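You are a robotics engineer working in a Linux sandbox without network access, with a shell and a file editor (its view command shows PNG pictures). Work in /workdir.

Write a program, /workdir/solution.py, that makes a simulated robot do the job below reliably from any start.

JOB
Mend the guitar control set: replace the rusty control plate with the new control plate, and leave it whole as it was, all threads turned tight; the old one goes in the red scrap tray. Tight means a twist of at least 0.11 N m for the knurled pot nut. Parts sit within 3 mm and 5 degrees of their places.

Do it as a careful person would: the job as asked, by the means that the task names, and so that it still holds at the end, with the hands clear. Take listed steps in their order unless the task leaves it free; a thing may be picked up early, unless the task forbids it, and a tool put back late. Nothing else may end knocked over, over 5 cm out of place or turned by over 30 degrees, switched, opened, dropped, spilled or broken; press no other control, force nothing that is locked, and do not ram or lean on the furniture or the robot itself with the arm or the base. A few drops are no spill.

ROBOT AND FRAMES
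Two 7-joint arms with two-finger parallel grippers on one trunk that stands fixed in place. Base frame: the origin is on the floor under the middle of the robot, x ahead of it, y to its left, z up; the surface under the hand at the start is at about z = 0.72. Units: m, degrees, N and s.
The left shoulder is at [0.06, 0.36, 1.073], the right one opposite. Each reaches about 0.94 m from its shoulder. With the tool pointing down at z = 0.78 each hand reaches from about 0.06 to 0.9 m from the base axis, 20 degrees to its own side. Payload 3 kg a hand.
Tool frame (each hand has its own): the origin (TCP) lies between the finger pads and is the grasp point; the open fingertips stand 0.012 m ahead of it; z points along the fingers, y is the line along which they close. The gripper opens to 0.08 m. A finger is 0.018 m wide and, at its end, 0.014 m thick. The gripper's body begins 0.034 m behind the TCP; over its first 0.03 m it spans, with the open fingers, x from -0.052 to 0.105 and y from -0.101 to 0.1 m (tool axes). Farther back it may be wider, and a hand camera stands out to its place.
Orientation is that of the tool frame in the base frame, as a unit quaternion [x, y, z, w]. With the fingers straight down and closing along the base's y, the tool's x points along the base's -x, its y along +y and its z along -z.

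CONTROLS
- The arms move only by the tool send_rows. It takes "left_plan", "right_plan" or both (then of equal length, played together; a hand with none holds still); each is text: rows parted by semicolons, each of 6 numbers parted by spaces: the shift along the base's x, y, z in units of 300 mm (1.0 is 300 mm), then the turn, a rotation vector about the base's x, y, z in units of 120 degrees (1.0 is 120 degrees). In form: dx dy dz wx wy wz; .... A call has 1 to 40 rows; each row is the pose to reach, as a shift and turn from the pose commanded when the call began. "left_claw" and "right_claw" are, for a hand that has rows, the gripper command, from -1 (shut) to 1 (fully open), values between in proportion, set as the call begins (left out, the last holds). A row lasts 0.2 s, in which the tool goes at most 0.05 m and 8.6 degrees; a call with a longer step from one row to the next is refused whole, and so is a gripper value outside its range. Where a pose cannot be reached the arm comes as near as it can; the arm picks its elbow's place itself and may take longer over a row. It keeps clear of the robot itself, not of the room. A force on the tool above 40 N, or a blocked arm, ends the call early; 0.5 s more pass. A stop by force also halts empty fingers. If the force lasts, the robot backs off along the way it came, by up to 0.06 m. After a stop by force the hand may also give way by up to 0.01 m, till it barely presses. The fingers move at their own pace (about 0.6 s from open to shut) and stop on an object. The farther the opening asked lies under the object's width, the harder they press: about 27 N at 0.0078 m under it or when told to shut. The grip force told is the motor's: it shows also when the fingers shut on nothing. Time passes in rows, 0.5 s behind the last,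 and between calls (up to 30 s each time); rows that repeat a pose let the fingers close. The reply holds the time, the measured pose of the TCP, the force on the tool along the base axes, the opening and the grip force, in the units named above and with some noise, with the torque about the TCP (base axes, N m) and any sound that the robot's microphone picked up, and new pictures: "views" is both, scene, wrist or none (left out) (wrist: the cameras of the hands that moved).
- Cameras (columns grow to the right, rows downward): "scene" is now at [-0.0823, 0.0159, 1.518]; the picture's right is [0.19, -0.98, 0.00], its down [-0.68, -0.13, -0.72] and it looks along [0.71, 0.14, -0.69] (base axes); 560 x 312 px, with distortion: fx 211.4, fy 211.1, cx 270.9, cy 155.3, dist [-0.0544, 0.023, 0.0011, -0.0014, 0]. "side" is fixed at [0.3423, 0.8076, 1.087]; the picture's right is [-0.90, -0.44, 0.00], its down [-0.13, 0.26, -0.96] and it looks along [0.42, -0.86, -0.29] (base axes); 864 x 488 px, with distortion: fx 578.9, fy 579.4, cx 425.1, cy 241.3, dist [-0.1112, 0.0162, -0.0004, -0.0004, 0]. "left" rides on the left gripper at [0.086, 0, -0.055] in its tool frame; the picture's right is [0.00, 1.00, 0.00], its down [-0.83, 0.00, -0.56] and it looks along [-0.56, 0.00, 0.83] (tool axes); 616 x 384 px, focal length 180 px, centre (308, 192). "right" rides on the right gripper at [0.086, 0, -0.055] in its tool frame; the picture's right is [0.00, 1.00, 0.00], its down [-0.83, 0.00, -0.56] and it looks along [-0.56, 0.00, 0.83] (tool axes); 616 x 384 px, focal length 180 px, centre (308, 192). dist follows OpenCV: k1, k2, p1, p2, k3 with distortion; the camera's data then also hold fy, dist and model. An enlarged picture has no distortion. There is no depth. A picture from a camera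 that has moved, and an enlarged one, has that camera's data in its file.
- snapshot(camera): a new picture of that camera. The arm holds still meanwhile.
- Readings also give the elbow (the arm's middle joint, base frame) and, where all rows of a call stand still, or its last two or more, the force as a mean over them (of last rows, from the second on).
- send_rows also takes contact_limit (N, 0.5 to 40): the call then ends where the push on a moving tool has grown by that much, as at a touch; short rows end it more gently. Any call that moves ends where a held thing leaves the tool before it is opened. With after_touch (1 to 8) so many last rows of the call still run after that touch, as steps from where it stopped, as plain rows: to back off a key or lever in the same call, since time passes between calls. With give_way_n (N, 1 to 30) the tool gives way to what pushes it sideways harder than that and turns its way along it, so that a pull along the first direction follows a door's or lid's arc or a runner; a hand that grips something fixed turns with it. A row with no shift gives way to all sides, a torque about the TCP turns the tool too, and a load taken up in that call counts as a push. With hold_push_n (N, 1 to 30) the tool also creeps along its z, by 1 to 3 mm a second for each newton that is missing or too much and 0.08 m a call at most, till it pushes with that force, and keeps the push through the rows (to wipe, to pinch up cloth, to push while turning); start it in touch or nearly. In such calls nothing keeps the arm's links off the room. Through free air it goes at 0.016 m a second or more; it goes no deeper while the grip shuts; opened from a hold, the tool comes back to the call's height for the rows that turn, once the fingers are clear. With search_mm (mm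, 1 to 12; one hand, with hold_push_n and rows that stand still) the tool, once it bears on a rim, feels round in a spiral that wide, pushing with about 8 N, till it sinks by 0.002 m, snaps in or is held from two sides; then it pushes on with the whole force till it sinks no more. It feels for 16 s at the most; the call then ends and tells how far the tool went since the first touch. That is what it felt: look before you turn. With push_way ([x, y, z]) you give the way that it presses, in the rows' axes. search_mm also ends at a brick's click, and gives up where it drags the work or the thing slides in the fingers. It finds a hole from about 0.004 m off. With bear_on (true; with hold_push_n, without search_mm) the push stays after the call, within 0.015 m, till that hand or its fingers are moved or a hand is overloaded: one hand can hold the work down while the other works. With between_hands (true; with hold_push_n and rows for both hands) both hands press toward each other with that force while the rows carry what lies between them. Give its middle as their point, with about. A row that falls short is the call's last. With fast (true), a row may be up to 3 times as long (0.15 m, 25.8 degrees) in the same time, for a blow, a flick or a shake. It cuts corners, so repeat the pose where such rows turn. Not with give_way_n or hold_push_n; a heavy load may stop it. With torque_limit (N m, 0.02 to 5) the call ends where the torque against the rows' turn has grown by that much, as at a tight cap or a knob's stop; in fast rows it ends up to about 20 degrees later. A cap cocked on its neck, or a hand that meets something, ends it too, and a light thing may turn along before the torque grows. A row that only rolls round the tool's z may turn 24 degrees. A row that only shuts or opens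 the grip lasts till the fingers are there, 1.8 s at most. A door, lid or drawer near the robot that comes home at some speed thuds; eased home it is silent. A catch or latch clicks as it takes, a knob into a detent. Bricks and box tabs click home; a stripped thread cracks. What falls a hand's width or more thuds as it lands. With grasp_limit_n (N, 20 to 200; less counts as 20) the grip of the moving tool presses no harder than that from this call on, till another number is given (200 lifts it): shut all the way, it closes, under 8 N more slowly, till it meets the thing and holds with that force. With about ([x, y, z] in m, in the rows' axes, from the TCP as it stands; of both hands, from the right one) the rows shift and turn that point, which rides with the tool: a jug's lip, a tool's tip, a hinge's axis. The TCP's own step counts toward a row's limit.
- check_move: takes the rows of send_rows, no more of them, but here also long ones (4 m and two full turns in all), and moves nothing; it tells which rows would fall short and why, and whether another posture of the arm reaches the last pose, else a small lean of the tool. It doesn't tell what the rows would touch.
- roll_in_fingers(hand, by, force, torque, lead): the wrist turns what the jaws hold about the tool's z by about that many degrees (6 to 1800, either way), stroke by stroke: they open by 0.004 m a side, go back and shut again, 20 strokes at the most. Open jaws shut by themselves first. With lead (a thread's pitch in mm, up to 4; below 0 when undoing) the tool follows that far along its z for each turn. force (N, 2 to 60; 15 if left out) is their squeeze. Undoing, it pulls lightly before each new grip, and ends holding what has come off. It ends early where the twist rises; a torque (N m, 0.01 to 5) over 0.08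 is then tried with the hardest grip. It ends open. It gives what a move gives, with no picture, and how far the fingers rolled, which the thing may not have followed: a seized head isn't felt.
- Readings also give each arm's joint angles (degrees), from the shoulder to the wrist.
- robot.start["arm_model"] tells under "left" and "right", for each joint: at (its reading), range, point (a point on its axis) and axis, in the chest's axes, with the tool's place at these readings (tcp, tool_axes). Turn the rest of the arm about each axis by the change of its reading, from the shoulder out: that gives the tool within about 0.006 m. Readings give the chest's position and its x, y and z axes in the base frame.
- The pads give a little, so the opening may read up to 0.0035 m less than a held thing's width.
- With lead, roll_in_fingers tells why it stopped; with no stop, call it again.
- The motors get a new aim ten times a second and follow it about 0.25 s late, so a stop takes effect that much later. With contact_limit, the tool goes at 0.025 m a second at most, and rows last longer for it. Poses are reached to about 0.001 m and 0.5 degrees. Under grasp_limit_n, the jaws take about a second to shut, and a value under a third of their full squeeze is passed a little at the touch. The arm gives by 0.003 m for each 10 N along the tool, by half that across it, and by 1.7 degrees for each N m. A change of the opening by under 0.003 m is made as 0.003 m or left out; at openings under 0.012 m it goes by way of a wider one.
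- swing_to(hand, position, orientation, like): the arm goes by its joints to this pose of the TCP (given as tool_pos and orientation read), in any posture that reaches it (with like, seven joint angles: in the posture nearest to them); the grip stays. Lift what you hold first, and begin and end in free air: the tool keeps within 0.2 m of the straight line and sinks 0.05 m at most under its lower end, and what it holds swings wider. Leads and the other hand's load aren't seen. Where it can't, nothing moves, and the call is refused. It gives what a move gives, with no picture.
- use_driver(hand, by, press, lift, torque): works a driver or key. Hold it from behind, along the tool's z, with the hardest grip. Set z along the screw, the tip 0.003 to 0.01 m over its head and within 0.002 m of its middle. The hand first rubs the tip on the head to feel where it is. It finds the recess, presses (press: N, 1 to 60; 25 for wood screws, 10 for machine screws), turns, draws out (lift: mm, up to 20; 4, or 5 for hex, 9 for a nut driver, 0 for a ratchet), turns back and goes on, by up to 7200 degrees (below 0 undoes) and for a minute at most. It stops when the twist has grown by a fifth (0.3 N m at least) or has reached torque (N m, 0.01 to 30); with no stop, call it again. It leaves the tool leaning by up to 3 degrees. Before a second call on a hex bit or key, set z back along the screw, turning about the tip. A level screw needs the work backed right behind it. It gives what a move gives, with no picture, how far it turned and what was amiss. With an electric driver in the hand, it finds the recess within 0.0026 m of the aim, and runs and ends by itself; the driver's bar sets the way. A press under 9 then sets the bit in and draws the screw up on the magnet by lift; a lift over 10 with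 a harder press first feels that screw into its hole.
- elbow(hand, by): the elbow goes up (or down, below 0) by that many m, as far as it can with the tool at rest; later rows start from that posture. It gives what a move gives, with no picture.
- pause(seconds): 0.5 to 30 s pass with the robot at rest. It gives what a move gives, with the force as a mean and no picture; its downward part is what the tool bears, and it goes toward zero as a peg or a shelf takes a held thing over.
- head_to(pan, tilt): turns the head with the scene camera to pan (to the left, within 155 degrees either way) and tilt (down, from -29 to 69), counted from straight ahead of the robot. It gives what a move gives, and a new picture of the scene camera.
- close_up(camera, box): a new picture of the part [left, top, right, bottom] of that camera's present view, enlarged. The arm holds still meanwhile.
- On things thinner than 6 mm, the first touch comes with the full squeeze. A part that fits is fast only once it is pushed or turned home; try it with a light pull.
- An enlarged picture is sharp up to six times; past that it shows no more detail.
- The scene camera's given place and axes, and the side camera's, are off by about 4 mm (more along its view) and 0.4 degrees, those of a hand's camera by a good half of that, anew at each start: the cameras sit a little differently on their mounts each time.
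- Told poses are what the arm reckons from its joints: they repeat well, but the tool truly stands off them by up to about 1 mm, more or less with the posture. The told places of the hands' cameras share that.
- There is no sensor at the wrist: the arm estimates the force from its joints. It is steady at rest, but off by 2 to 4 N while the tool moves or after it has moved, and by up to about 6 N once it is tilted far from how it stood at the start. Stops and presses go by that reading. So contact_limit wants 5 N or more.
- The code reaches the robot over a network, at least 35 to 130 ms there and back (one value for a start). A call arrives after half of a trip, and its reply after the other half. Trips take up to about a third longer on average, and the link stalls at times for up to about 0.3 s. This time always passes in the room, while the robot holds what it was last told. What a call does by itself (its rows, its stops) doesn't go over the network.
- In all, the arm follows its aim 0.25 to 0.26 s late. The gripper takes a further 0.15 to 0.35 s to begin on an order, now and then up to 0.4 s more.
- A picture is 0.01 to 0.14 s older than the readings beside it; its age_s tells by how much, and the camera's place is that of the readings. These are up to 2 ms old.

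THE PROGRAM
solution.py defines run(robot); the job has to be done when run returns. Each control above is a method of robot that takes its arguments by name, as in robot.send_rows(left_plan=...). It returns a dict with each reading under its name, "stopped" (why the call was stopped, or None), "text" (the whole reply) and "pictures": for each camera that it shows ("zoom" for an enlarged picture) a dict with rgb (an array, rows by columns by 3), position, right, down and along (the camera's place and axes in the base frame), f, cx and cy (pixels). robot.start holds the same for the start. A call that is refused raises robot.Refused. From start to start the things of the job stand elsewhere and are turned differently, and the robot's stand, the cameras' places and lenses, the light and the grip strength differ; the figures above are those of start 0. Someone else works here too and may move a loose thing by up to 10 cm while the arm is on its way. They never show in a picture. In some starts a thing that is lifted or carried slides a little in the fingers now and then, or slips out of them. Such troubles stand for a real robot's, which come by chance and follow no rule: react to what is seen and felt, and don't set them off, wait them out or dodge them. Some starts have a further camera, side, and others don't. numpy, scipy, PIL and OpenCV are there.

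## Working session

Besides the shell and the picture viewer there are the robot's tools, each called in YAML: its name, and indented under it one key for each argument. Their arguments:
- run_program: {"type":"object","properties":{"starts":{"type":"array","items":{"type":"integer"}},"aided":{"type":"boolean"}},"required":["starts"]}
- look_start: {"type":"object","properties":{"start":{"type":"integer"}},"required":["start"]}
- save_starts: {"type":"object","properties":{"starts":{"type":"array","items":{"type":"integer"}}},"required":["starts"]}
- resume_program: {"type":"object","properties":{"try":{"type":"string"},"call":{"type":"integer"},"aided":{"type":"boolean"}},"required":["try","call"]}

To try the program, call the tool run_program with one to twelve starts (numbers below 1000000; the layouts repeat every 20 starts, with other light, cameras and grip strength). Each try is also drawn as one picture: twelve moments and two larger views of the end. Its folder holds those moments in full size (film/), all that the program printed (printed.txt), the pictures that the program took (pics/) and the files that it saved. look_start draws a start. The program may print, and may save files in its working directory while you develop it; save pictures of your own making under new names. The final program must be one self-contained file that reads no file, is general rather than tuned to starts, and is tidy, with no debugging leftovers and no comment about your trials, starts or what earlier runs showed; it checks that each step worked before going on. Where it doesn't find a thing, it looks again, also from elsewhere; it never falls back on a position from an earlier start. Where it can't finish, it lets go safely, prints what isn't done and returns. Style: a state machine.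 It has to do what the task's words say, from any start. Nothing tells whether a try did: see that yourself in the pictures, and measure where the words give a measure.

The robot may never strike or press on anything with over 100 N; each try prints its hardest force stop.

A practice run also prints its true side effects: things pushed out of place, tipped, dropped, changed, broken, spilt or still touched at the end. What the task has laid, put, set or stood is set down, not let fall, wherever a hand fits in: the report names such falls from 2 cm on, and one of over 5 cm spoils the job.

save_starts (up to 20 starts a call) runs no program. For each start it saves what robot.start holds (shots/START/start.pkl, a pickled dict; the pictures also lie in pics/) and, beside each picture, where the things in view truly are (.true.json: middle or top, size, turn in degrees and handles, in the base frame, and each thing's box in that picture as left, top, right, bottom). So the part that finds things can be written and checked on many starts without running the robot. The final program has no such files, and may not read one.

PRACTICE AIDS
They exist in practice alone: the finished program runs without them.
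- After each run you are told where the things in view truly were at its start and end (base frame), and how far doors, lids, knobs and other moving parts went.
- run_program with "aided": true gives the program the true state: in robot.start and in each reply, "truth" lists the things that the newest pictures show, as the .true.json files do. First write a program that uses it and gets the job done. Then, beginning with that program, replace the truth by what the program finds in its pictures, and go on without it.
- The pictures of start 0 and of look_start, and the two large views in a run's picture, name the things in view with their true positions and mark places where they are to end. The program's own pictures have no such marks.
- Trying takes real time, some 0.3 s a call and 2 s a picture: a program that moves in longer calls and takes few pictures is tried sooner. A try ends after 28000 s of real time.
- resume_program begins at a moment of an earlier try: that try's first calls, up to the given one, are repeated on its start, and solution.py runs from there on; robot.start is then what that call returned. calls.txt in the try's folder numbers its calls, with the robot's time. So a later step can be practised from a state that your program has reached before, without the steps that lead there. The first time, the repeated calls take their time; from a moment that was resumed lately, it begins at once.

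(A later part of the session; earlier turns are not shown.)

```bash
cd /workdir/dev/src && cat c_arm.py d_bench.py
```

```text
# ---------------------------------------------------------------- motion

class Setback(Exception):
    """A step went wrong; another attempt may mend it."""


class Arm:
    """One arm with its gripper and camera. Moves are planned from the measured pose."""

    def __init__(self, robot, name):
        self.robot, self.name = robot, name
        self.side = 1 if name == "left" else -1
        self.shoulder = np.array([0.06, 0.36 * self.side, 1.073])
        self.mount, self.calibrated, self.snaps = np.zeros(6), False, 0
        self.pose = self.opening = self.squeeze = None
        self.read(robot.start)

    def read(self, reply):
        self.pose = pose_of(reply[f"{self.name}_tool_pos"], Rotation.from_quat(reply[f"{self.name}_orientation"]))
        self.opening, self.squeeze = reply[f"{self.name}_width"], reply[f"{self.name}_grip_force"]
        self.snaps += "snap" in reply["text"]
        return reply

    @property
    def gripping(self):
        return self.squeeze > 5 and self.opening > 1.2 * MM

    def neutral(self, position):
        """The heading that puts the last joint in the middle of its range."""
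        return bearing(position[:3] - self.shoulder) - 54 * self.side

    def heading(self, pose):
        return self.neutral(pose) + wrap(bearing(turn_of(pose).apply([-1, 0, 0])) - self.neutral(pose))

    def stretch(self, pose):
        return apart(point_on(pose, height=-WRIST_BACK), self.shoulder)

    def effort(self, pose):
        """How awkward a pose is for the arm; infinite out of its reach."""
        stretch, swing = self.stretch(pose), abs(self.heading(pose) - self.neutral(pose))
        return 10 * stretch + swing / 50 if stretch < WRIST_REACH and swing < 155 else np.inf

    def drawn_in(self, pose):
        """The pose, shifted toward the shoulder as far as is needed to reach it."""
        excess = max(self.stretch(pose) - WRIST_REACH + 0.01, 0)
        return pose + np.r_[excess * direction(bearing(self.shoulder - pose[:3])), 0, 0, 0]

    def play(self, rows, opening=None, **limits):
        """Runs rows of shifts and rotation vectors; tells whether the call was stopped."""
        scaled = np.asarray(rows, float) / ([0.3] * 3 + [120] * 3)
        order = {f"{self.name}_plan": "; ".join(" ".join(f"{value:.6f}" for value in row) for row in scaled)}
        if opening is not None:
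            order[f"{self.name}_claw"] = float(np.clip(opening / 0.04 - 1, -1, 1))
        return bool(self.read(self.robot.send_rows(**order, **limits))["stopped"])

    def rest(self, opening=None, **limits):
        self.play([np.zeros(6)], opening, **limits)

    def move(self, goal, pace=0.04, **options):
        """Goes straight to a pose through free air, turning the way that the last joint allows."""
        first, last = self.heading(self.pose), self.heading(goal)
        ends = yawed(-first) * turn_of(self.pose), yawed(-last) * turn_of(goal)
        tilts = Slerp([0, 1], Rotation.from_quat([end.as_quat() for end in ends]))
        angle = abs(last - first) + np.degrees((ends[1] * ends[0].inv()).magnitude())
        shift = goal[:3] - self.pose[:3]
        count = int(np.ceil(max(np.linalg.norm(shift) / pace, angle / 8, 1)))
        shares = np.arange(1, min(count, 21) + 1) / count
        turns = [yawed(first + share * (last - first)) * tilts(share) * turn_of(self.pose).inv() for share in shares]
        rows = [np.r_[share * shift, turn.as_rotvec(degrees=True)] for share, turn in zip(shares, turns)]
        intended = self.pose[:3] + rows[-1][:3]
        if self.play(rows + rows[-1:] * 2, **options):
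            raise Setback(f"the {self.name} hand was stopped on its way")
        if np.linalg.norm(self.pose[:3] - intended) > 6 * MM:
            raise Setback(f"the {self.name} hand fell short of its aim")
        if count > len(rows):
            self.move(goal, pace, **options)

    def settle(self, goal, tolerance=0.5 * MM):
        for _ in range(2):
            if np.linalg.norm(goal[:3] - self.pose[:3]) > tolerance:
                self.move(goal)

    def travel(self, goal):
        """Goes to a pose by way of a height that clears the work."""
        pace = 0.025 if self.gripping else 0.04
        turn = np.degrees((turn_of(goal) * turn_of(self.pose).inv()).magnitude())
        if apart(goal, self.pose) > 8 * MM or turn > 5:
            self.rise_to(CLEAR_Z)
            self.move(raised(goal, max(CLEAR_Z - goal[2], 0)), pace)
        if np.linalg.norm(goal[:3] - self.pose[:3]) > 2 * MM:
            self.move(goal, pace)

    def rise_to(self, z):
        if self.pose[2] < z - 2 * MM:
            self.move(raised(self.pose, z - self.pose[2]), 0.02)

    def lift(self, height, pace=4 * MM, **limits):
        """Shifts up, or down if the height is negative; tells whether the call was stopped."""
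        count = int(np.ceil(abs(height) / pace))
        return self.play(np.outer(np.arange(1, count + 1) / count, [0, 0, height, 0, 0, 0]), **limits)

    def feel(self, depth, force=5):
        """Creeps down; tells whether it touched something."""
        return self.lift(-depth, 1 * MM, contact_limit=force)

    def descend(self, goal):
        """Goes down to a pose below, where nothing should be met."""
        self.settle(raised(goal, self.pose[2] - goal[2]))
        self.move(goal, 5 * MM, contact_limit=9)

    def roll(self, angle, rise=0.0):
        """Turns about the upright fingers."""
        count = max(int(np.ceil(abs(angle) / 23)), 1)
        if self.play(np.outer(np.arange(1, count + 1) / count, [0, 0, rise, 0, 0, angle])):
            raise Setback(f"the {self.name} hand was stopped as it turned")

    def slips_round(self):
        """Turns clockwise in short steps; tells whether the fingers ride over the corners of what they hold."""
        openings = []
        for step in range(14):
            self.roll(-10)
            openings.append(self.opening)
            if step > 4 and np.ptp(openings) > 0.65 * MM and openings[-1] - openings[-2] > 0.2 * MM:
                return True
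        return False

    def yields_to_pull(self):
        """Pulls lightly at what the fingers hold; tells whether it comes along."""
        before = self.pose[2]
        self.lift(2 * MM)
        if self.pose[2] - before > 1.2 * MM:
            return True
        self.lift(-2 * MM)
        return False

    def look(self, target, zoom):
        """An enlarged picture round a point."""
        seen = CAMERA_AXES @ (compose(inverse(self.pose), level_pose(target))[:3] - CAMERA_PLACE)
        half = CAMERA_HALF / zoom
        middle = np.clip(CAMERA_HALF + CAMERA_FOCAL * seen[:2] / max(seen[2], 0.01), half, 2 * CAMERA_HALF - half)
        box = [int(round(value)) for value in np.r_[middle - half, middle + half]]
        picture = self.robot.close_up(camera=self.name, box=box)["pictures"]["zoom"]
        return View(picture, self.pose, self.opening, self.mount)

    def withdraw(self):
        self.rise_to(CLEAR_Z + 0.05)
        self.move(hand_pose([0.42, 0.45 * self.side, 1.0], 0), opening=0.08)


# ---------------------------------------------------------------- the things

State = Enum("State", "SURVEY FIND PULL_KNOB UNDO_NUT PICK_UP PARK SCRAP_PLATE FIT_PLATE START_NUT TIGHTEN_NUT "
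                      "FIT_KNOB PRESS_KNOB INSPECT RECOVER GIVE_UP END")
Status = Enum("Status", "FAST SEATED HELD LOOSE SCRAPPED")


class Thing:
    """Something on the bench. Its pose is that of the middle of its underside."""
    zoom, least_share = 1.5, 0.35
    spread = search_spread = (4 * MM, 4 * MM, 0, 0, 0, 3)
    levels = (BOARD_Z, TABLE_Z)
    fitted = False

    def __init__(self, name, look):
        self.name, self.look = name, look
        self.pose, self.lost = None, False

    def postures(self, pose):
        """The ways in which it may lie where a search puts it."""
        return [pose + [0, 0, 0, 0, 0, way] for way in (0, 180)]


class Tray(Thing):
    shape, zoom = TRAY, 1.4


class Holder(Thing):
    zoom, least_share = 2, 0.6

    def __init__(self, knobs, nuts, plates):
        super().__init__("holder", HOLDER_LOOK)
        self.pots, self.plates = list(zip(knobs, nuts)), plates

    @property
    def shape(self):
        shape = []
        for knob, nut in self.pots:
            shape += placed(KNOB, knob.seat) if knob.fitted else shifted(SHAFT, knob.seat[0])
            shape += placed(NUT, nut.seat) if nut.fitted else shifted(BUSH, nut.seat[0])
        for plate in self.plates:
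            shape += placed(PLATE, plate.seat) if plate.fitted else []
        return shape + STAND

    @property
    def facing(self):
        """The heading square to the holder that looks away from the robot."""
        return wrap(self.pose[5] + 90, 180)


class Part(Thing):
    """A thing that has a seat on the holder. One that is askew is to be put down and taken anew."""
    levels = (BOARD_Z, TABLE_Z, BOARD_Z + TRAY_FLOOR, BOARD_Z + BASE_TOP, BOARD_Z + NUT_SEAT)
    zoom, least_share, lean_limit, footprint = 2.5, 0.42, 3, (26, 60)

    def __init__(self, name, look, seat, status=Status.FAST):
        super().__init__(name, look)
        self.seat, self.status = level_pose(seat), status
        self.in_hand, self.askew = None, False

    @property
    def fitted(self):
        return self.status in (Status.FAST, Status.SEATED)

    @property
    def lean(self):
        """The lean of the hand that keeps the held part upright."""
        up = turn_of(self.in_hand).apply(UP)
        return float(np.degrees(np.arctan2(up[0], -up[2])))

    def postures(self, pose):
        return [pose]

    def grips(self, pose, heading):
        """Poses of the hand that take the part at that pose, each with its drawback."""
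        return [(abs(turn) / 10 + 2 * abs(lean), hand_pose(pose[:3] + self.grip_height * UP, heading + turn, lean))
                for turn in range(-165, 181, 15) for lean in (0, -10, -20, 10, 20)]


class Knob(Part):
    shape, width, grip_height, perches = KNOB, 18.5 * MM, 14 * MM, (0.5 * MM,)
    search_spread = spread = (4 * MM, 4 * MM, 0, 0, 0, 15)
    take_off, put_on, fasten = State.PULL_KNOB, State.FIT_KNOB, State.PRESS_KNOB

    def postures(self, pose):
        middle = pose[:3] + KNOB_RADIUS * UP
        return [pose] + [np.r_[middle - KNOB_HEIGHT / 2 * direction(yaw - 90), 90, 0, yaw] for yaw in range(0, 360, 30)]

    def grips(self, pose, heading):
        if tilt(pose) < 45:
            return super().grips(pose, heading)
        place, dome = point_on(pose, height=8 * MM) + 6 * MM * UP, bearing(turn_of(pose).apply(UP))
        return [(0, hand_pose(place, dome, LEAN_AHEAD)), (0, hand_pose(place, dome + 180, LEAN_BACK))]


class Nut(Part):
    shape, width, grip_height, perches = NUT, 14.4 * MM, 13.2 * MM, (THREAD_TOP - NUT_SEAT, 7 * MM)
    take_off, put_on, fasten = State.UNDO_NUT, State.START_NUT, State.TIGHTEN_NUT


class Plate(Part):
    shape, width, grip_height, perches = PLATE, 32.9 * MM, 7.6 * MM, (0, 4 * MM, 9 * MM)
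    zoom, least_share, lean_limit, footprint = 1.5, 0.38, 25, (180, 76)
    search_spread = (4 * MM, 4 * MM, 4 * MM, 3, 3, 3)
    take_off, put_on = State.PICK_UP, State.FIT_PLATE
    postures = Thing.postures

    def grips(self, pose, heading):
        return [(abs(lean), compose(pose, hand_pose([POTS[1], 0, self.grip_height], way, lean)))
                for way in (0, 180) for lean in range(-16, 17, 2)]


class Bench:
    """What is known of the things."""

    def __init__(self):
        pots = list(zip(("outer", "middle"), POTS))
        self.knobs = [Knob(f"{name} knob", KNOB_LOOK, [along, 0, KNOB_SEAT]) for name, along in pots]
        self.nuts = [Nut(f"{name} nut", NUT_LOOK, [along, 0, NUT_SEAT]) for name, along in pots]
        self.old = Plate("rusty plate", RUSTY_LOOK, [0, 0, PLATE_SEAT])
        self.new = Plate("new plate", NEW_LOOK, [0, 0, PLATE_SEAT], Status.LOOSE)
        self.holder = Holder(self.knobs, self.nuts, [self.old, self.new])
        self.tray = Tray("scrap tray", TRAY_LOOK)
        self.parts = self.knobs + self.nuts + [self.old, self.new]
        self.things = [self.holder, self.tray] + self.parts

    @property
    def held(self):
        return next((part for part in self.parts if part.status is Status.HELD), None)

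    def seat(self, part):
        return compose(self.holder.pose, part.seat)

    def where(self, thing):
        return self.seat(thing) if thing.fitted else thing.pose

    def goals(self, part):
        """The poses at which the part may end."""
        if part is self.old:
            return [compose(self.tray.pose, level_pose(TRAY_FLOOR * UP, way)) for way in (0, 180)]
        return [self.seat(part) + [0, 0, 0, 0, 0, way] for way in ((0,) if part is self.new else (0, 120, 240))]

    def others(self, thing):
        """The other things that stand in known places."""
        return [other for other in self.things
                if other not in (thing, self.held) and not other.lost and self.where(other) is not None]

    def lies_on(self, part, thing, half_length, half_width):
        if part.status is not Status.LOOSE:
            return False
        place = compose(inverse(thing.pose), part.pose)
        return abs(place[0]) < half_length and abs(place[1]) < half_width

    def undone(self):
        return ([] if self.old.status is Status.SCRAPPED else [self.old]) + [
            part for part in [self.new] + self.nuts + self.knobs if part.status is not Status.FAST]


class Relief:
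    """The height of the known things round a place, with a margin at their sides."""

    def __init__(self, bench, part, place):
        self.grid = level_grid(place, 0.32, CELL)
        self.heights = np.zeros(self.grid.shape[:2], np.float32)
        self.gripper = gripper_points(part.width + 14 * MM)
        for other in bench.others(part):
            for _, vertices in placed(other.shape, bench.where(other)):
                bare = np.ones(self.heights.shape, np.uint8)
                hide(bare, (vertices[:, :2] - self.grid[0, 0]) / CELL)
                self.heights[bare == 0] = np.maximum(self.heights[bare == 0], vertices[:, 2].max())

    def cells(self, points):
        index = np.clip(((points[..., :2] - self.grid[0, 0]) / CELL).round().astype(int), 0, len(self.grid) - 1)
        return self.heights[index[..., 1], index[..., 0]]

    def clashes(self, hand):
        """How many of the open gripper's points would be inside something."""
        points = hand[:3] + turn_of(hand).apply(self.gripper)
        return int((self.cells(points) > points[:, 2]).sum())
```

```bash
cd /workdir/dev/src && cat e_job.py
```

```text
# ---------------------------------------------------------------- seeing and handling

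class Worker:
    """The skills that the states share. One arm works at a time; the other waits aside."""

    def __init__(self, robot):
        self.robot, self.bench = robot, Bench()
        self.holder = self.bench.holder
        self.arms = [Arm(robot, "left"), Arm(robot, "right")]
        self.arm = None
        self.clutter = None

    def engage(self, arm):
        if self.arm not in (None, arm):
            self.arm.withdraw()
        self.arm = arm
        if not arm.calibrated:
            self.calibrate()
        return arm

    def engage_for(self, part):
        seat = self.bench.seat(part)
        return self.engage(min(self.arms, key=lambda arm: apart(arm.shoulder, seat) - 0.02 * (arm is self.arm)))

    def view(self, place, zoom):
        view, held = self.arm.look(place, zoom), self.bench.held
        if held:
            view.block_out(held.shape, compose(view.hand, held.in_hand))
        return view

    def view_from(self, place, heading, height, zoom, back=0.0):
        arm = self.arm
        heading = arm.neutral(place) + np.clip(wrap(heading - arm.neutral(place)), -145, 145)
        arm.travel(arm.drawn_in(hand_pose(place[:3] + height * UP - back * direction(heading), heading)))
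        return self.view(place, zoom)

    def accept(self, thing, pose, share):
        """Takes over a fitted pose if enough of the thing's edges confirm it; tells whether they do."""
        confirmed = share > thing.least_share * (1 if self.arm.calibrated else 0.6)
        if confirmed:
            thing.pose, thing.lost = pose, False
        return confirmed

    def sight(self, thing, target=None):
        """Measures a thing from where the hand is."""
        view = self.view(thing.pose if target is None else target, thing.zoom)
        ahead = np.r_[direction(self.arm.heading(view.hand)), 0, 0, 0]
        guesses = [thing.pose + offset * MM * ahead for offset in (0, -2.5, 2.5)]
        if not self.accept(thing, *best_fit([view], thing.shape, guesses, thing.spread)):
            thing.lost = True
            raise Setback(f"the {thing.name} is not where it was")

    def confirm(self, thing, guesses):
        """Checks from two sides whether a thing has one of these poses."""
        views = [self.view_from(guesses[0], self.holder.facing + turn * self.arm.side, 0.12, thing.zoom)
                 for turn in (0, -90)]
        return self.accept(thing, *best_fit(views, thing.shape, guesses, thing.search_spread))

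    def calibrate(self):
        """Finds the camera's mount from views all round the holder."""
        arm, holder = self.arm, self.holder
        arm.travel(arm.drawn_in(hand_pose(point_on(holder.pose, height=0.13), holder.facing)))
        self.sight(holder)
        middle = point_on(holder.pose, height=0.035)
        views = [self.view_from(middle, arm.neutral(middle) + turn * arm.side, height, 2)
                 for turn, height in ((140, 0.065), (70, 0.10), (0, 0.075), (-70, 0.10), (-140, 0.065))]
        mount, pose = arm.mount.copy(), holder.pose
        for reaches in ((14, 12, 10, 8, 6), (8, 6, 4, 3), (6, 4, 3, 2, 2)):
            pose, share = fit(views, holder.shape, pose, holder.spread, reaches, mount)
        if share < 0.55:
            holder.lost = True
            raise Setback(f"the {arm.name} camera's views of the holder disagree")
        arm.mount, arm.calibrated, holder.pose = mount, True, pose

    def search(self, thing, around, radius, known):
        """Looks for a thing from one side after another, leaving out the known things; tells whether it is found."""
        centre = np.r_[around[:2], BOARD_Z]
        for turn, back in ((0, 0.04), (-70, 0.02), (60, 0.02)):
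            view = self.view_from(centre, self.holder.facing + turn * self.arm.side, 0.10 + radius / 2, 1.3, back)
            for other in known:
                view.block_out(other.shape, self.bench.where(other))
            for pose, merit in candidates([view], thing.look, centre, radius):
                guesses = [guess for z in thing.levels for guess in thing.postures(view.same_sight(pose, z))]
                if merit > 0.55 and self.confirm(thing, guesses):
                    return True
        return False

    def hover(self, thing, aim, height):
        """Comes over the pose of the hand that aim() gives, measures the thing, and returns the corrected aim.

        A plate in the hand hides what is under it, so with one the thing is measured from beside.
        """
        arm = self.arm
        if np.isinf(arm.effort(aim())):
            raise Setback(f"the {thing.name} is out of the {arm.name} hand's reach")
        aside = 0.065 * isinstance(self.bench.held, Plate)
        arm.travel(min((compose(raised(aim(), height), level_pose([0, way, 0])) for way in (aside, -aside)),
                       key=arm.stretch))
        self.sight(thing, raised(aim(), -0.03) if thing is self.holder else None)
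        arm.travel(raised(aim(), height))
        if self.bench.held:
            self.check_grip(self.bench.held)
        return aim()

    def over_pot(self, part, height, above=0.035):
        """Comes over the pose that has the hand at that height above the part's seat."""
        return self.hover(self.holder, lambda: hand_pose(self.bench.seat(part)[:3] + height * UP, self.holder.facing),
                          above)

    def scan_bench(self):
        """Maps how far from bare the bench is on the robot's side of the holder."""
        centre = np.r_[self.holder.pose[:2], BOARD_Z] - 0.12 * direction(self.holder.facing)
        grid = level_grid(centre, 0.2, CELL)
        logs, _, shown = level_maps([self.view_from(centre, self.holder.facing, 0.16, 1.15, 0.01)], grid, BOARD_Z)
        slopes = np.sqrt(sum((slope ** 2).sum(2) for slope in np.gradient(logs, axis=(0, 1))))
        self.clutter = grid, cv2.blur(slopes + 1 - shown, (2, 2))

    def hand_for(self, place, heading):
        """The pose of the hand that holds its part at a place, as upright as the hand can lean."""
        part = self.bench.held
        hand = hand_pose(np.zeros(3), heading, np.clip(part.lean, LEAN_BACK, LEAN_AHEAD))
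        return hand + np.r_[place[:3] - compose(hand, part.in_hand)[:3], 0, 0, 0]

    def free_spot(self, part):
        """The pose of the hand that has the held part on a bare patch near its seat."""
        if self.clutter is None:
            self.scan_bench()
        (grid, clutter), self.clutter = self.clutter, None
        facing, relief = self.holder.facing, Relief(self.bench, part, self.holder.pose)
        footprint = (stencils(rectangle(*part.footprint, 0), facing, CELL)[1] > 0).astype(np.uint8)
        cost = cv2.dilate(clutter + (relief.cells(grid) > 0), footprint)
        cost += np.linalg.norm(grid - self.bench.seat(part)[:2], axis=2)
        cost[(grid - self.holder.pose[:2]) @ direction(facing)[:2] > 0] = np.inf
        hand = self.hand_for(BOARD_Z * UP, facing)
        for index in np.argsort(cost, axis=None)[:np.sum(cost < 0.6)]:
            goal = hand + np.r_[grid.reshape(-1, 2)[index], 0, 0, 0, 0]
            if np.isfinite(self.arm.effort(goal)) and not relief.clashes(raised(goal, TABLE_Z - BOARD_Z)):
                return goal
        raise Setback(f"there is no bare place for the {part.name}")

    def plan_grip(self, part, heading):
        """The arm, and the pose of its hand in the part's frame, that suit both ends of the part's way."""
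        pose, goals = self.bench.where(part), self.bench.goals(part)
        relief, plans = Relief(self.bench, part, pose), []
        for drawback, hand in part.grips(pose, heading):
            grip, clashes = compose(inverse(pose), hand), relief.clashes(hand)
            for arm in self.arms:
                delivery = min([arm.effort(compose(goal, grip)) for goal in goals] + [40])
                cost = drawback + arm.effort(hand) + delivery + 0.5 * (arm is not self.arm)
                plans.append((cost + 100 * np.sqrt(clashes), arm, grip))
        cost, arm, grip = min(plans, key=lambda plan: plan[0])
        if np.isinf(cost):
            raise Setback(f"the {part.name} is out of reach")
        return arm, grip

    def check_grip(self, part):
        if abs(self.arm.opening - part.width) > 2.5 * MM:
            raise Setback(f"the {part.name} is not in the fingers")

    def clasp(self, part, squeeze=200):
        self.arm.rest(0, grasp_limit_n=squeeze)
        self.check_grip(part)

    def take(self, part, pose):
        """Notes that the part, which is at that pose, now goes with the hand."""
        part.status, part.in_hand = Status.HELD, compose(inverse(self.arm.pose), pose)

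    def release(self, part, status):
        part.status, part.pose, part.askew = status, compose(self.arm.pose, part.in_hand), False
        self.arm.rest(self.arm.opening + 10 * MM)

    def set_down(self, part, goal, levels):
        """Lowers the held part till it, or a fingertip, touches one of these levels; lets go and looks at it."""
        arm = self.arm
        arm.travel(raised(goal, 0.035))
        arm.descend(raised(goal, 14 * MM))
        if not arm.feel(32 * MM) or not arm.gripping:
            raise Setback(f"the {part.name} met nothing to rest on")
        self.release(part, Status.LOOSE)
        lowest = min(part.pose[2], arm.pose[2] - FINGERTIP)
        part.pose = level_pose(np.r_[part.pose[:2], min(levels, key=lambda z: abs(z - lowest))], part.pose[5])
        arm.rise_to(arm.pose[2] + 0.04)
        self.sight(part)

    def gauge(self, plate):
        """Measures how a plate sits in the fingers."""
        expected = compose(self.arm.pose, plate.in_hand)
        view = self.arm.look(expected, plate.zoom)
        slid = [compose(raised(expected, -drop * MM), [0, 0, 0, 0, pitch, 0]) for drop in (0, 3) for pitch in (0, -7, 7)]
        pose, share = best_fit([view], plate.shape, slid, (3 * MM, 3 * MM, 3 * MM, 2, 3, 3))
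        if share < 0.55:
            raise Setback(f"the {plate.name} is not seen in the fingers")
        plate.in_hand = compose(inverse(view.hand), pose)

    def gap_under(self, plate, pose):
        """How far the plate, at that pose, is above its seat at the pots."""
        return max(point_on(pose, along)[2] for along in POTS) - self.bench.seat(plate)[2]

    def grip_knob(self, knob):
        """Shuts the fingers on a knob that is on its shaft."""
        self.arm.rest(knob.width + 14 * MM)
        self.arm.descend(self.over_pot(knob, knob.grip_height))
        self.clasp(knob)

    def straddle(self, nut):
        """Lowers the open fingers round a nut on its pot; returns the place at which they just clear the plate."""
        arm = self.arm
        arm.rest(nut.width + 10 * MM)
        floor = self.over_pot(nut, FINGERTIP)
        arm.descend(raised(floor, 4 * MM))
        if not arm.feel(12 * MM):
            raise Setback("the fingers did not meet the plate")
        place = np.r_[floor[:2], arm.pose[2] + 0.8 * MM]
        arm.lift(1.5 * MM)
        return place

    def stroke(self, nut, place, angle):
        """Swings the open fingers back, shuts them on the nut and turns it, following its thread."""
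        arm = self.arm
        heading = arm.neutral(place) - np.sign(angle) * STROKE / 2
        arm.roll(heading - arm.heading(arm.pose))
        arm.settle(hand_pose(place + max(-angle * LEAD, 0) * UP, heading), 0.8 * MM)
        self.clasp(nut, NUT_SQUEEZE)
        arm.roll(angle, angle * LEAD)


# ---------------------------------------------------------------- the state machine

class Mender(Worker):
    """Each state is the method of its name. It works on the subject, and next_state() then chooses what follows."""
    MOST_ATTEMPTS, MOST_STEPS = 6, 120

    def __init__(self, robot):
        super().__init__(robot)
        self.subject, self.trouble = None, None
        self.setbacks, self.attempt = Counter(), 0
        self.snaps_before = 0

    def work(self):
        state, steps = State.SURVEY, 0
        while state is not State.END:
            self.attempt, steps = self.setbacks[state, self.subject], steps + 1
            try:
                state = getattr(self, state.name.lower())(self.subject) or self.next_state()
            except (Setback, self.robot.Refused) as trouble:
                state = self.note_setback(state, trouble)
            if steps == self.MOST_STEPS and state is not State.END:
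                state = State.GIVE_UP

    def note_setback(self, state, trouble):
        self.trouble = trouble
        self.setbacks[state, self.subject] += 1
        count = self.setbacks[state, self.subject]
        if isinstance(self.subject, Part) and count % 2 == 0 and state not in (State.FIND, State.PICK_UP):
            self.subject.askew = True
        return State.RECOVER if count < self.MOST_ATTEMPTS else State.GIVE_UP

    def next_state(self):
        bench = self.bench
        if not any(arm.calibrated for arm in self.arms):
            return State.SURVEY
        self.subject = next((thing for thing in bench.things if thing.lost), None)
        if self.subject:
            return State.FIND
        stripping = bench.old.status is not Status.SCRAPPED
        in_the_way = [part for part in bench.parts if bench.lies_on(part, self.holder, 0.11, 0.05)]
        to_strip = [part for part in bench.knobs + bench.nuts if part.fitted and stripping]
        self.subject = part = bench.held or next(iter(in_the_way + to_strip + bench.undone()), None)
        if part is None:
            return State.INSPECT
        if part.status is Status.LOOSE:
            return State.PICK_UP
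        if part.fitted:
            return part.take_off if stripping or part.askew else part.fasten
        if part.askew or abs(part.lean) > part.lean_limit or part is not bench.undone()[0]:
            return State.PARK
        return State.SCRAP_PLATE if stripping else part.put_on

    def survey(self, _):
        """Finds the holder, first from where the hands are and then from other places."""
        centre, self.arm = np.array([0.62, 0.0, BOARD_Z]), None
        for arm in self.arms if self.attempt else ():
            ahead, turn = ((0.5, 0), (0.42, 25), (0.58, -25))[self.attempt % 3]
            arm.travel(hand_pose([ahead, 0.22 * arm.side, 1.02], -turn * arm.side))
        views = [arm.look(centre, 1) for arm in self.arms]
        self.holder.pose, merit = candidates(views, HOLDER_LOOK, centre, 0.36)[0]
        if merit < 0.5:
            raise Setback("the holder is not to be seen")
        for arm in self.arms:
            arm.withdraw()
        self.engage_for(self.bench.knobs[0])
        self.bench.tray.lost = self.bench.new.lost = True

    def find(self, thing):
        """Looks for a thing on its own pot, then on the bare bench, then on top of the other things."""
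        around, radius = (self.holder.pose, 0.3) if thing.pose is None else (thing.pose, 0.3 if self.attempt else 0.15)
        if isinstance(thing, Part) and thing.pose is not None and apart(around, self.bench.seat(thing)) < 0.03:
            if self.confirm(thing, [raised(self.bench.seat(thing), height) for height in thing.perches]):
                return
        others = self.bench.others(thing)
        alike = [other for other in others if type(other) is type(thing)]
        if not (self.search(thing, around, radius, others) or self.search(thing, around, radius, alike)):
            raise Setback(f"the {thing.name} is not to be seen")

    def pull_knob(self, knob):
        arm = self.engage_for(knob)
        self.scan_bench()
        self.grip_knob(knob)
        self.take(knob, self.bench.seat(knob))
        arm.lift(SHAFT_TOP - KNOB_SEAT + 7 * MM, 2 * MM)
        self.check_grip(knob)

    def undo_nut(self, nut):
        arm = self.engage_for(nut)
        self.scan_bench()
        place = self.straddle(nut)
        for count in range(2 * THREAD_STROKES):
            self.stroke(nut, place, STROKE)
            if count >= THREAD_STROKES - 2 and arm.yields_to_pull():
                break
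            arm.rest(nut.width + 10 * MM)
        else:
            raise Setback(f"the {nut.name} does not come off")
        self.take(nut, raised(self.bench.seat(nut), THREAD_TOP - NUT_SEAT + 2 * MM))
        arm.lift(SHAFT_TOP - THREAD_TOP + 5 * MM)
        self.check_grip(nut)

    def pick_up(self, part):
        bench = self.bench
        arm, grip = self.plan_grip(part, self.holder.facing + (0, 0, 45, -45, 90, -90)[self.attempt])
        self.engage(arm).rest(part.width + 14 * MM)
        hand = self.hover(self.holder if part.fitted else part, lambda: compose(bench.where(part), grip), 0.05)
        arm.descend(raised(hand, 7 * MM))
        arm.feel(15 * MM)
        arm.lift(max(hand[2] - arm.pose[2], 0.8 * MM))
        arm.settle(raised(hand, arm.pose[2] - hand[2]))
        if not part.fitted:
            self.sight(part)
        self.clasp(part)
        self.take(part, bench.where(part))
        arm.lift(0.035)
        self.check_grip(part)

    def park(self, part):
        self.set_down(part, self.free_spot(part), (BOARD_Z, TABLE_Z))

    def scrap_plate(self, plate):
        bench = self.bench

        def aim():
            return min((compose(goal, inverse(plate.in_hand)) for goal in bench.goals(plate)), key=self.arm.effort)

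        self.gauge(plate)
        self.hover(bench.tray, aim, 0.09)
        self.gauge(plate)
        self.set_down(plate, aim(), [bench.tray.pose[2] + TRAY_FLOOR])
        if not bench.lies_on(plate, bench.tray, 0.02, 0.03):
            raise Setback(f"the {plate.name} is not in the tray")
        plate.status = Status.SCRAPPED

    def fit_plate(self, plate):
        arm = self.arm

        def aim():
            return compose(self.bench.seat(plate), inverse(plate.in_hand))

        self.gauge(plate)
        self.hover(self.holder, aim, 0.05)
        self.gauge(plate)
        arm.descend(raised(aim(), 0.03))
        self.gauge(plate)
        arm.descend(raised(aim(), 0.026))
        if arm.feel(14 * MM):
            raise Setback(f"the {plate.name} does not pass the shafts")
        arm.settle(raised(aim(), 0.012))
        arm.feel(20 * MM)
        self.gauge(plate)
        if self.gap_under(plate, compose(arm.pose, plate.in_hand)) > 5 * MM:
            arm.rest(hold_push_n=8, search_mm=2)
            arm.feel(12 * MM, 8)
        self.release(plate, Status.LOOSE)
        arm.rise_to(arm.pose[2] + 0.05)
        guesses = [raised(self.bench.seat(plate), height) for height in plate.perches]
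        plate.lost = not self.accept(plate, *best_fit([self.view(plate.pose, plate.zoom)], plate.shape, guesses,
                                                      plate.search_spread))
        if plate.lost or self.gap_under(plate, plate.pose) > 2.5 * MM:
            raise Setback(f"the {plate.name} has not gone down over the pots")
        plate.status = Status.FAST

    def start_nut(self, nut):
        arm = self.arm
        top = self.over_pot(nut, THREAD_TOP - NUT_SEAT + abs(nut.in_hand[2]))
        top = hand_pose(top[:3], arm.neutral(top) + STROKE / 2)
        arm.move(raised(top, 0.026))
        arm.descend(raised(top, 8 * MM))
        if not arm.feel(15 * MM, 6):
            raise Setback(f"the {nut.name} did not meet its thread")
        arm.lift(-1 * MM)
        arm.roll(-STROKE, -STROKE * LEAD)
        self.check_grip(nut)
        self.release(nut, Status.SEATED)

    def tighten_nut(self, nut):
        """Runs the nut down and turns on till the fingers slip on its knurl, which takes more than the twist asked."""
        arm = self.engage_for(nut)
        place = self.straddle(nut)
        for count in range(2 * THREAD_STROKES):
            run_down = count >= THREAD_STROKES
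            self.stroke(nut, place, -STROKE / 3 if run_down else -STROKE)
            if count == 1 and arm.yields_to_pull():
                self.take(nut, raised(self.bench.seat(nut), THREAD_TOP - NUT_SEAT + 2 * MM))
                raise Setback(f"the {nut.name} has not caught its thread")
            tight = run_down and arm.slips_round()
            arm.rest(nut.width + 10 * MM)
            if tight:
                break
        else:
            raise Setback(f"the {nut.name} does not get tight")
        self.over_pot(nut, FINGERTIP)
        seat = self.bench.seat(nut)
        view = self.view(seat, nut.zoom)
        view.block_out(shifted(SHAFT, nut.seat[0]), self.holder.pose)
        pose, _ = best_fit([view], nut.shape, [raised(seat, height * MM) for height in (0, 2, 4)], (0, 0, 1 * MM, 0, 0, 0))
        if pose[2] - seat[2] > 1.8 * MM:
            raise Setback(f"the {nut.name} is jammed above the plate")
        nut.status = Status.FAST

    def fit_knob(self, knob):
        arm = self.arm
        self.snaps_before = arm.snaps
        home = self.hover(self.holder, lambda: self.hand_for(self.bench.seat(knob), self.holder.facing), 0.035)
        arm.descend(raised(home, SHAFT_TOP - KNOB_SEAT + 7 * MM))
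        arm.feel(28 * MM, 10)
        if arm.pose[2] - home[2] > 7 * MM:
            arm.rest(hold_push_n=8, search_mm=1 + self.attempt // 2)
        if abs(arm.pose[2] - home[2]) > 7 * MM:
            raise Setback(f"the {knob.name} does not go onto its shaft")
        self.check_grip(knob)
        self.release(knob, Status.SEATED)

    def press_knob(self, knob):
        """Pushes on the knob's top. If it is not heard to snap home, a light pull tells whether it is fast."""
        arm = self.arm
        arm.rise_to(self.bench.seat(knob)[2] + KNOB_HEIGHT + FINGERTIP + 0.012)
        arm.rest(0)
        top = self.over_pot(knob, KNOB_HEIGHT + FINGERTIP, 0.015)
        arm.descend(raised(top, 6 * MM))
        arm.feel(24 * MM, KNOB_PUSH)
        arm.rise_to(top[2] + 0.015)
        if arm.snaps == self.snaps_before:
            self.grip_knob(knob)
            if arm.yields_to_pull():
                self.take(knob, raised(self.bench.seat(knob), 3 * MM))
                raise Setback(f"the {knob.name} is not fast")
            arm.rest(knob.width + 14 * MM)
        knob.status = Status.FAST

    def inspect(self, _):
        arm = self.arm
        arm.travel(arm.drawn_in(hand_pose(point_on(self.holder.pose, height=0.11), self.holder.facing)))
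        self.sight(self.holder)
        arm.withdraw()
        print("The new plate is on, the nuts are tight, the knobs are fast and the rusty plate is in the tray.")
        return State.END

    def recover(self, _):
        """Notes a part that has left the fingers, lets go of what is not to be carried, and rises clear."""
        arm, part = self.arm, self.bench.held
        self.clutter = None
        if arm is None:
            return
        arm.rest()
        if part and not arm.gripping:
            self.release(part, Status.LOOSE)
            part.lost = True
        elif not part and arm.gripping:
            arm.rest(arm.opening + 10 * MM)
        if arm.pose[2] < CLEAR_Z - 2 * MM:
            arm.lift(CLEAR_Z - arm.pose[2], 5 * MM)

    def give_up(self, _):
        """Sets down what is held, takes the hands away and tells what is left to do."""
        failures = (Setback, self.robot.Refused)
        with suppress(*failures):
            self.recover(None)
            if self.bench.held:
                self.park(self.bench.held)
        with suppress(*failures):
            if self.bench.held:
                self.arm.lift(TABLE_Z - self.arm.pose[2], 8 * MM, contact_limit=5)
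                self.release(self.bench.held, Status.LOOSE)
        for arm in self.arms:
            with suppress(*failures):
                arm.withdraw()
        left = self.bench.undone() + [part for part in self.bench.parts if part.fitted and self.bench.old.fitted]
        names = ", ".join(dict.fromkeys(part.name for part in left)) or "the last check"
        print(f"Stopped: {self.trouble}. Not done: {names}.")
        return State.END


def run(robot):
    Mender(robot).work()
```

```bash
cd /workdir/dev/src && cat z_hooks.py x3.py; cat ../build.sh ../../build.sh 2>/dev/null; ls /workdir /workdir/dev; cat ../show.sh ../v1.py ../sub.py
```

```text
# ---------------------------------------------------------------- DEV HOOKS
import pickle as _pk, traceback as _tb, time as _time
np.set_printoptions(precision=1, suppress=True, linewidth=200)
_log = open('log.txt', 'w'); _META = []; _FITS = []; _T = {'t': 0, 'n': 0, 'truth': {}}
def _L(*a):
    _log.write(f"{_T['n']:4d} {_T['t']:6.1f} " + ' '.join(str(x) for x in a) + '\n'); _log.flush()
def _P(p): return str(np.r_[np.array(p[:3]) * 1000, p[3:]])
_read = Arm.read
def _read2(self, r):
    _read(self, r); _T['t'] = r['t']; _T['r'] = r; _T['arm'] = self; return r
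Arm.read = _read2
class _Robot:
    def __init__(s, r): s._r = r; s.start = r.start; s.Refused = r.Refused
    def __getattr__(s, k):
        f = getattr(s._r, k)
        def g(**a):
            _T['n'] += 1; r = f(**a)
            if r.get('pictures'):
                _META.append(dict(n=_T['n'], t=_T['t'], truth=r.get('truth'), cam=a.get('camera')))
                cur = {}
                for t in r.get('truth') or []:
                    if 'centre' in t: cur.setdefault(t['name'], []).append((t['centre'], t.get('yaw'), t.get('tilt')))
                for n, v in cur.items():
                    for e in v:
                        if e not in _T['truth'].setdefault(n, []): _L('      TRUE', n, *e)
                    _T['truth'][n] = (_T['truth'][n] + v)[-6:] if len(v) == 1 and 'kn' in n else v
            return r
        return g
_play = Arm.play
def _play2(self, rows, opening=None, **k):
    s = _play(self, rows, opening, **k); r = _T['r']; h = self.name
    extra = [l[:170] for l in r['text'].split('\n') if not l.startswith(('t:', 'left_', 'right_', 'chest', 'head', 'right j', 'left j'))]
    tl = np.degrees(np.arccos(np.clip(-turn_of(self.pose).apply([0, 0, 1])[2], -1, 1)))
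    _L('   ', h[0], len(rows), _P(np.array(rows[-1])), '' if opening is None else f'o={opening*1000:.0f}', k or '', '->', self.pose[:3] * 1000,
       f'h={self.heading(self.pose):.1f} tl={tl:.1f} w={self.opening*1000:.1f} g={r[h+"_grip_force"]} F={r[h+"_force"]} Mz={r[h+"_moment"][2]}', extra or '')
    return s
Arm.play = _play2
_vinit = View.__init__
def _vinit2(self, picture, hand, opening, mount):
    _vinit(self, picture, hand, opening, mount)
    self.n = _T['n']
    if _META and _META[-1]['n'] == self.n:
        _META[-1].update(hand=hand.copy(), opening=opening, mount=mount.copy(), f=picture['f'], cx=picture['cx'], cy=picture['cy'], told=picture['position'])
View.__init__ = _vinit2
_fit, _best = fit, best_fit
def _note(views, shape, pose, spread, p, q, extra=''):
    name = next((n for n in ('KNOB', 'NUT', 'PLATE', 'TRAY') if globals()[n] is shape), 'HOLDER'); b = _T['job'].bench
    _L('  fit', name, [v.n for v in views], f'q={q:.2f}', _P(p), 'd', _P(p - pose), extra)
    _FITS.append(dict(name=name, views=[v.n for v in views], start=np.array(pose), pose=p.copy(), q=q, spread=spread, state=_T.get('state'), fitted=[x.fitted for x in b.parts],
                      held=b.held and (b.held.name, b.held.in_hand.copy())))
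def fit(views, shape, pose, spread, *a, **k):
    p, q = _fit(views, shape, pose, spread, *a, **k)
    if len(a) > 1: _note(views, shape, pose, spread, p, q, _P(a[1]))
    return p, q
def best_fit(views, shape, guesses, spread):
    p, q = _best(views, shape, guesses, spread); _note(views, shape, guesses[0], spread, p, q); return p, q
_cand = candidates
def candidates(views, look, *a, **k):
    c = _cand(views, look, *a, **k); _L('  cand', [v.n for v in views], [f'{m:.2f} {_P(p[[0,1,2,5]])}' for p, m in c]); return c
def _wrapm(name):
    f = getattr(Mender, name)
    def g(self, *a, **k):
        _T['job'] = self
        if name in _STATES: _T['state'] = name; _snap(self, name); _save()
        _L('==' if name in _STATES else ' -', name, *[getattr(x, 'name', '') for x in a])
        try: return f(self, *a, **k)
        except Exception as e:
            if name in _STATES: _L('!! SETBACK', name, e); 'was stopped on its way' in str(e) and _T['arm'].opening < .001 or _print('!', _T['n'], name, str(e)[:60])
            raise
    setattr(Mender, name, g)
_SNAP = {}
def _snap(job, name):
    _SNAP[_T['n']] = dict(state=name, things=[{k: (v.name if k == 'status' else v.tolist() if hasattr(v, 'tolist') else v) for k, v in vars(t).items() if k in ('pose', 'lost', 'status', 'in_hand', 'askew')} for t in job.bench.things],
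        arms=[(a.mount.tolist(), a.calibrated) for a in job.arms], arm=job.arm and job.arm.name)
def _restore(robot, S):
    job = Mender(robot); _T['job'] = job
    for t, d in zip(job.bench.things, S['things']):
        for k, v in d.items(): setattr(t, k, Status[v] if k == 'status' else np.array(v) if isinstance(v, list) else v)
    for a, (m, c) in zip(job.arms, S['arms']):
        a.mount, a.calibrated = np.array(m), c
        if a.name == S['arm']: job.arm = a
    job.survey = lambda _: None
    return job
def _save(): _pk.dump(dict(meta=_META, fits=_FITS, snap=_SNAP), open('meta.pkl', 'wb'))
_STATES = [s.name.lower() for s in State if s is not State.END]
for _n in _STATES + ['calibrate', 'search', 'free_spot']: _wrapm(_n)
_print = print; _run = run
def run(robot):
    t0 = _time.process_time()
    try: _run(_Robot(robot))
    except Exception:
        _L(_tb.format_exc()); _print(_tb.format_exc()[-300:])
    _save(); _print('calls', _T['n'], 't', _T['t'], 'cpu', round(_time.process_time() - t0))

_D = dict(left=None, count=0, P=0.45, MAX=6)
_take = Worker.take
def _take2(self, part, pose):
    _take(self, part, pose)
    if 'rng' not in _D: _D['rng'] = np.random.default_rng(int(abs(self.robot.start['left_tool_pos'][0]) * 1e4) + int(self.robot.start['pictures']['left']['rgb'].sum()) % 1000)
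    g = _D['rng']; _D['left'] = None
    if g.random() < _D['P'] and _D['count'] < _D['MAX']: _D['left'] = g.uniform(0.01, 0.47 if isinstance(part, Plate) else 0.21)
Worker.take = _take2
_play3 = Arm.play
def _play4(self, rows, opening=None, **k):
    rows = np.array(rows, float); job = _T.get('job')
    if job and job.bench.held and _D['left'] is not None and opening is None and self.gripping and 'hold_push_n' not in k:
        run = np.cumsum(np.linalg.norm(np.diff(np.r_[np.zeros((1, 3)), rows[:, :3]], axis=0), axis=1))
        if run[-1] > _D['left']:
            i = int(np.searchsorted(run, _D['left'])); f = (_D['left'] - (run[i - 1] if i else 0)) / (run[i] - (run[i - 1] if i else 0))
            part = rows[:i + 1].copy(); part[i] = rows[i] * f + (rows[i - 1] if i else 0) * (1 - f)
            _D['left'] = None
            if _play3(self, part, None, **k): return True
            _D['count'] += 1; _L('DROP', job.bench.held.name); _print('DROP', _T['n'], _T['state'], job.bench.held.name)
            _play3(self, [np.zeros(6)], self.opening + .014); _play3(self, [np.zeros(6)], 0)
            return True
        _D['left'] -= run[-1]
    return _play3(self, rows, opening, **k)
Arm.play = _play4
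#!/bin/bash
cd /workdir/dev/src
B="a_head.py b_vision.py c_arm.py d_bench.py e_job.py"
if [ "$1" = final ]; then cat $B > /workdir/solution.py
else cat $B z_hooks.py "$@" > /workdir/solution.py; fi
python3 -m py_compile /workdir/solution.py && wc -l /workdir/solution.py; rm -rf /workdir/__pycache__
python3 -m pyflakes /workdir/solution.py 2>/dev/null | head
/workdir:
dev
pics
runs
shots
solution.py
start0

/workdir/dev:
build.sh
data.py
e1.py
e2.py
e3.py
e4.py
e5.py
e6.py
g1.pkl
g1.py
g2.py
g3.py
lib0.py
mont.py
rd.py
show.sh
slips.py
src
sub.py
t1.py
t2.py
t3.py
t4.py
t5.py
t6.py
t7.py
tw.py
v1.py
vis0.py
#!/bin/bash
# show.sh run from to
awk -v a=$2 -v b=$3 '$1>=a && $1<=b' /workdir/runs/$1/log.txt | sed -E 's/ +/ /g; s/\[ /[/g; s/.?"?stopped in row ([0-9]+).*/STOP\1/; s/contact_limit/cl/; s/ tl=0\.[0-9]//' | grep -v "TRUE \(harness\|repair\|blue\|red tape\)" | cut -c1-${4:-170}
from rd import *
exec(open('/workdir/dev/src/c_arm.py').read()+open('/workdir/dev/src/d_bench.py').read())
def redo(run,n):
    R=Run(run);f=[f for f in R.fits if f['views']==[n]][0];b=Bench()
    for p,x in zip(b.parts,f['fitted']): p.status=Status.FAST if x else Status.LOOSE
    shape=b.holder.shape if f['name']=='HOLDER' else globals()[f['name']]
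    v=R.view(n)
    if f['held'] and f['name']=='HOLDER':
        p=[p for p in b.parts if p.name==f['held'][0]][0];v.block_out(p.shape,compose(v.hand,f['held'][1]))
    return draw(v,shape,f['pose'])
if __name__=='__main__':
    a=sys.argv[1:];sheet([redo(a[i],int(a[i+1])) for i in range(0,len(a),2)],2)
def sub(p,a,b):
    p='/workdir/dev/src/'+p;s=open(p).read(); assert s.count(a)==1,(p,a,s.count(a)); open(p,'w').write(s.replace(a,b))
```

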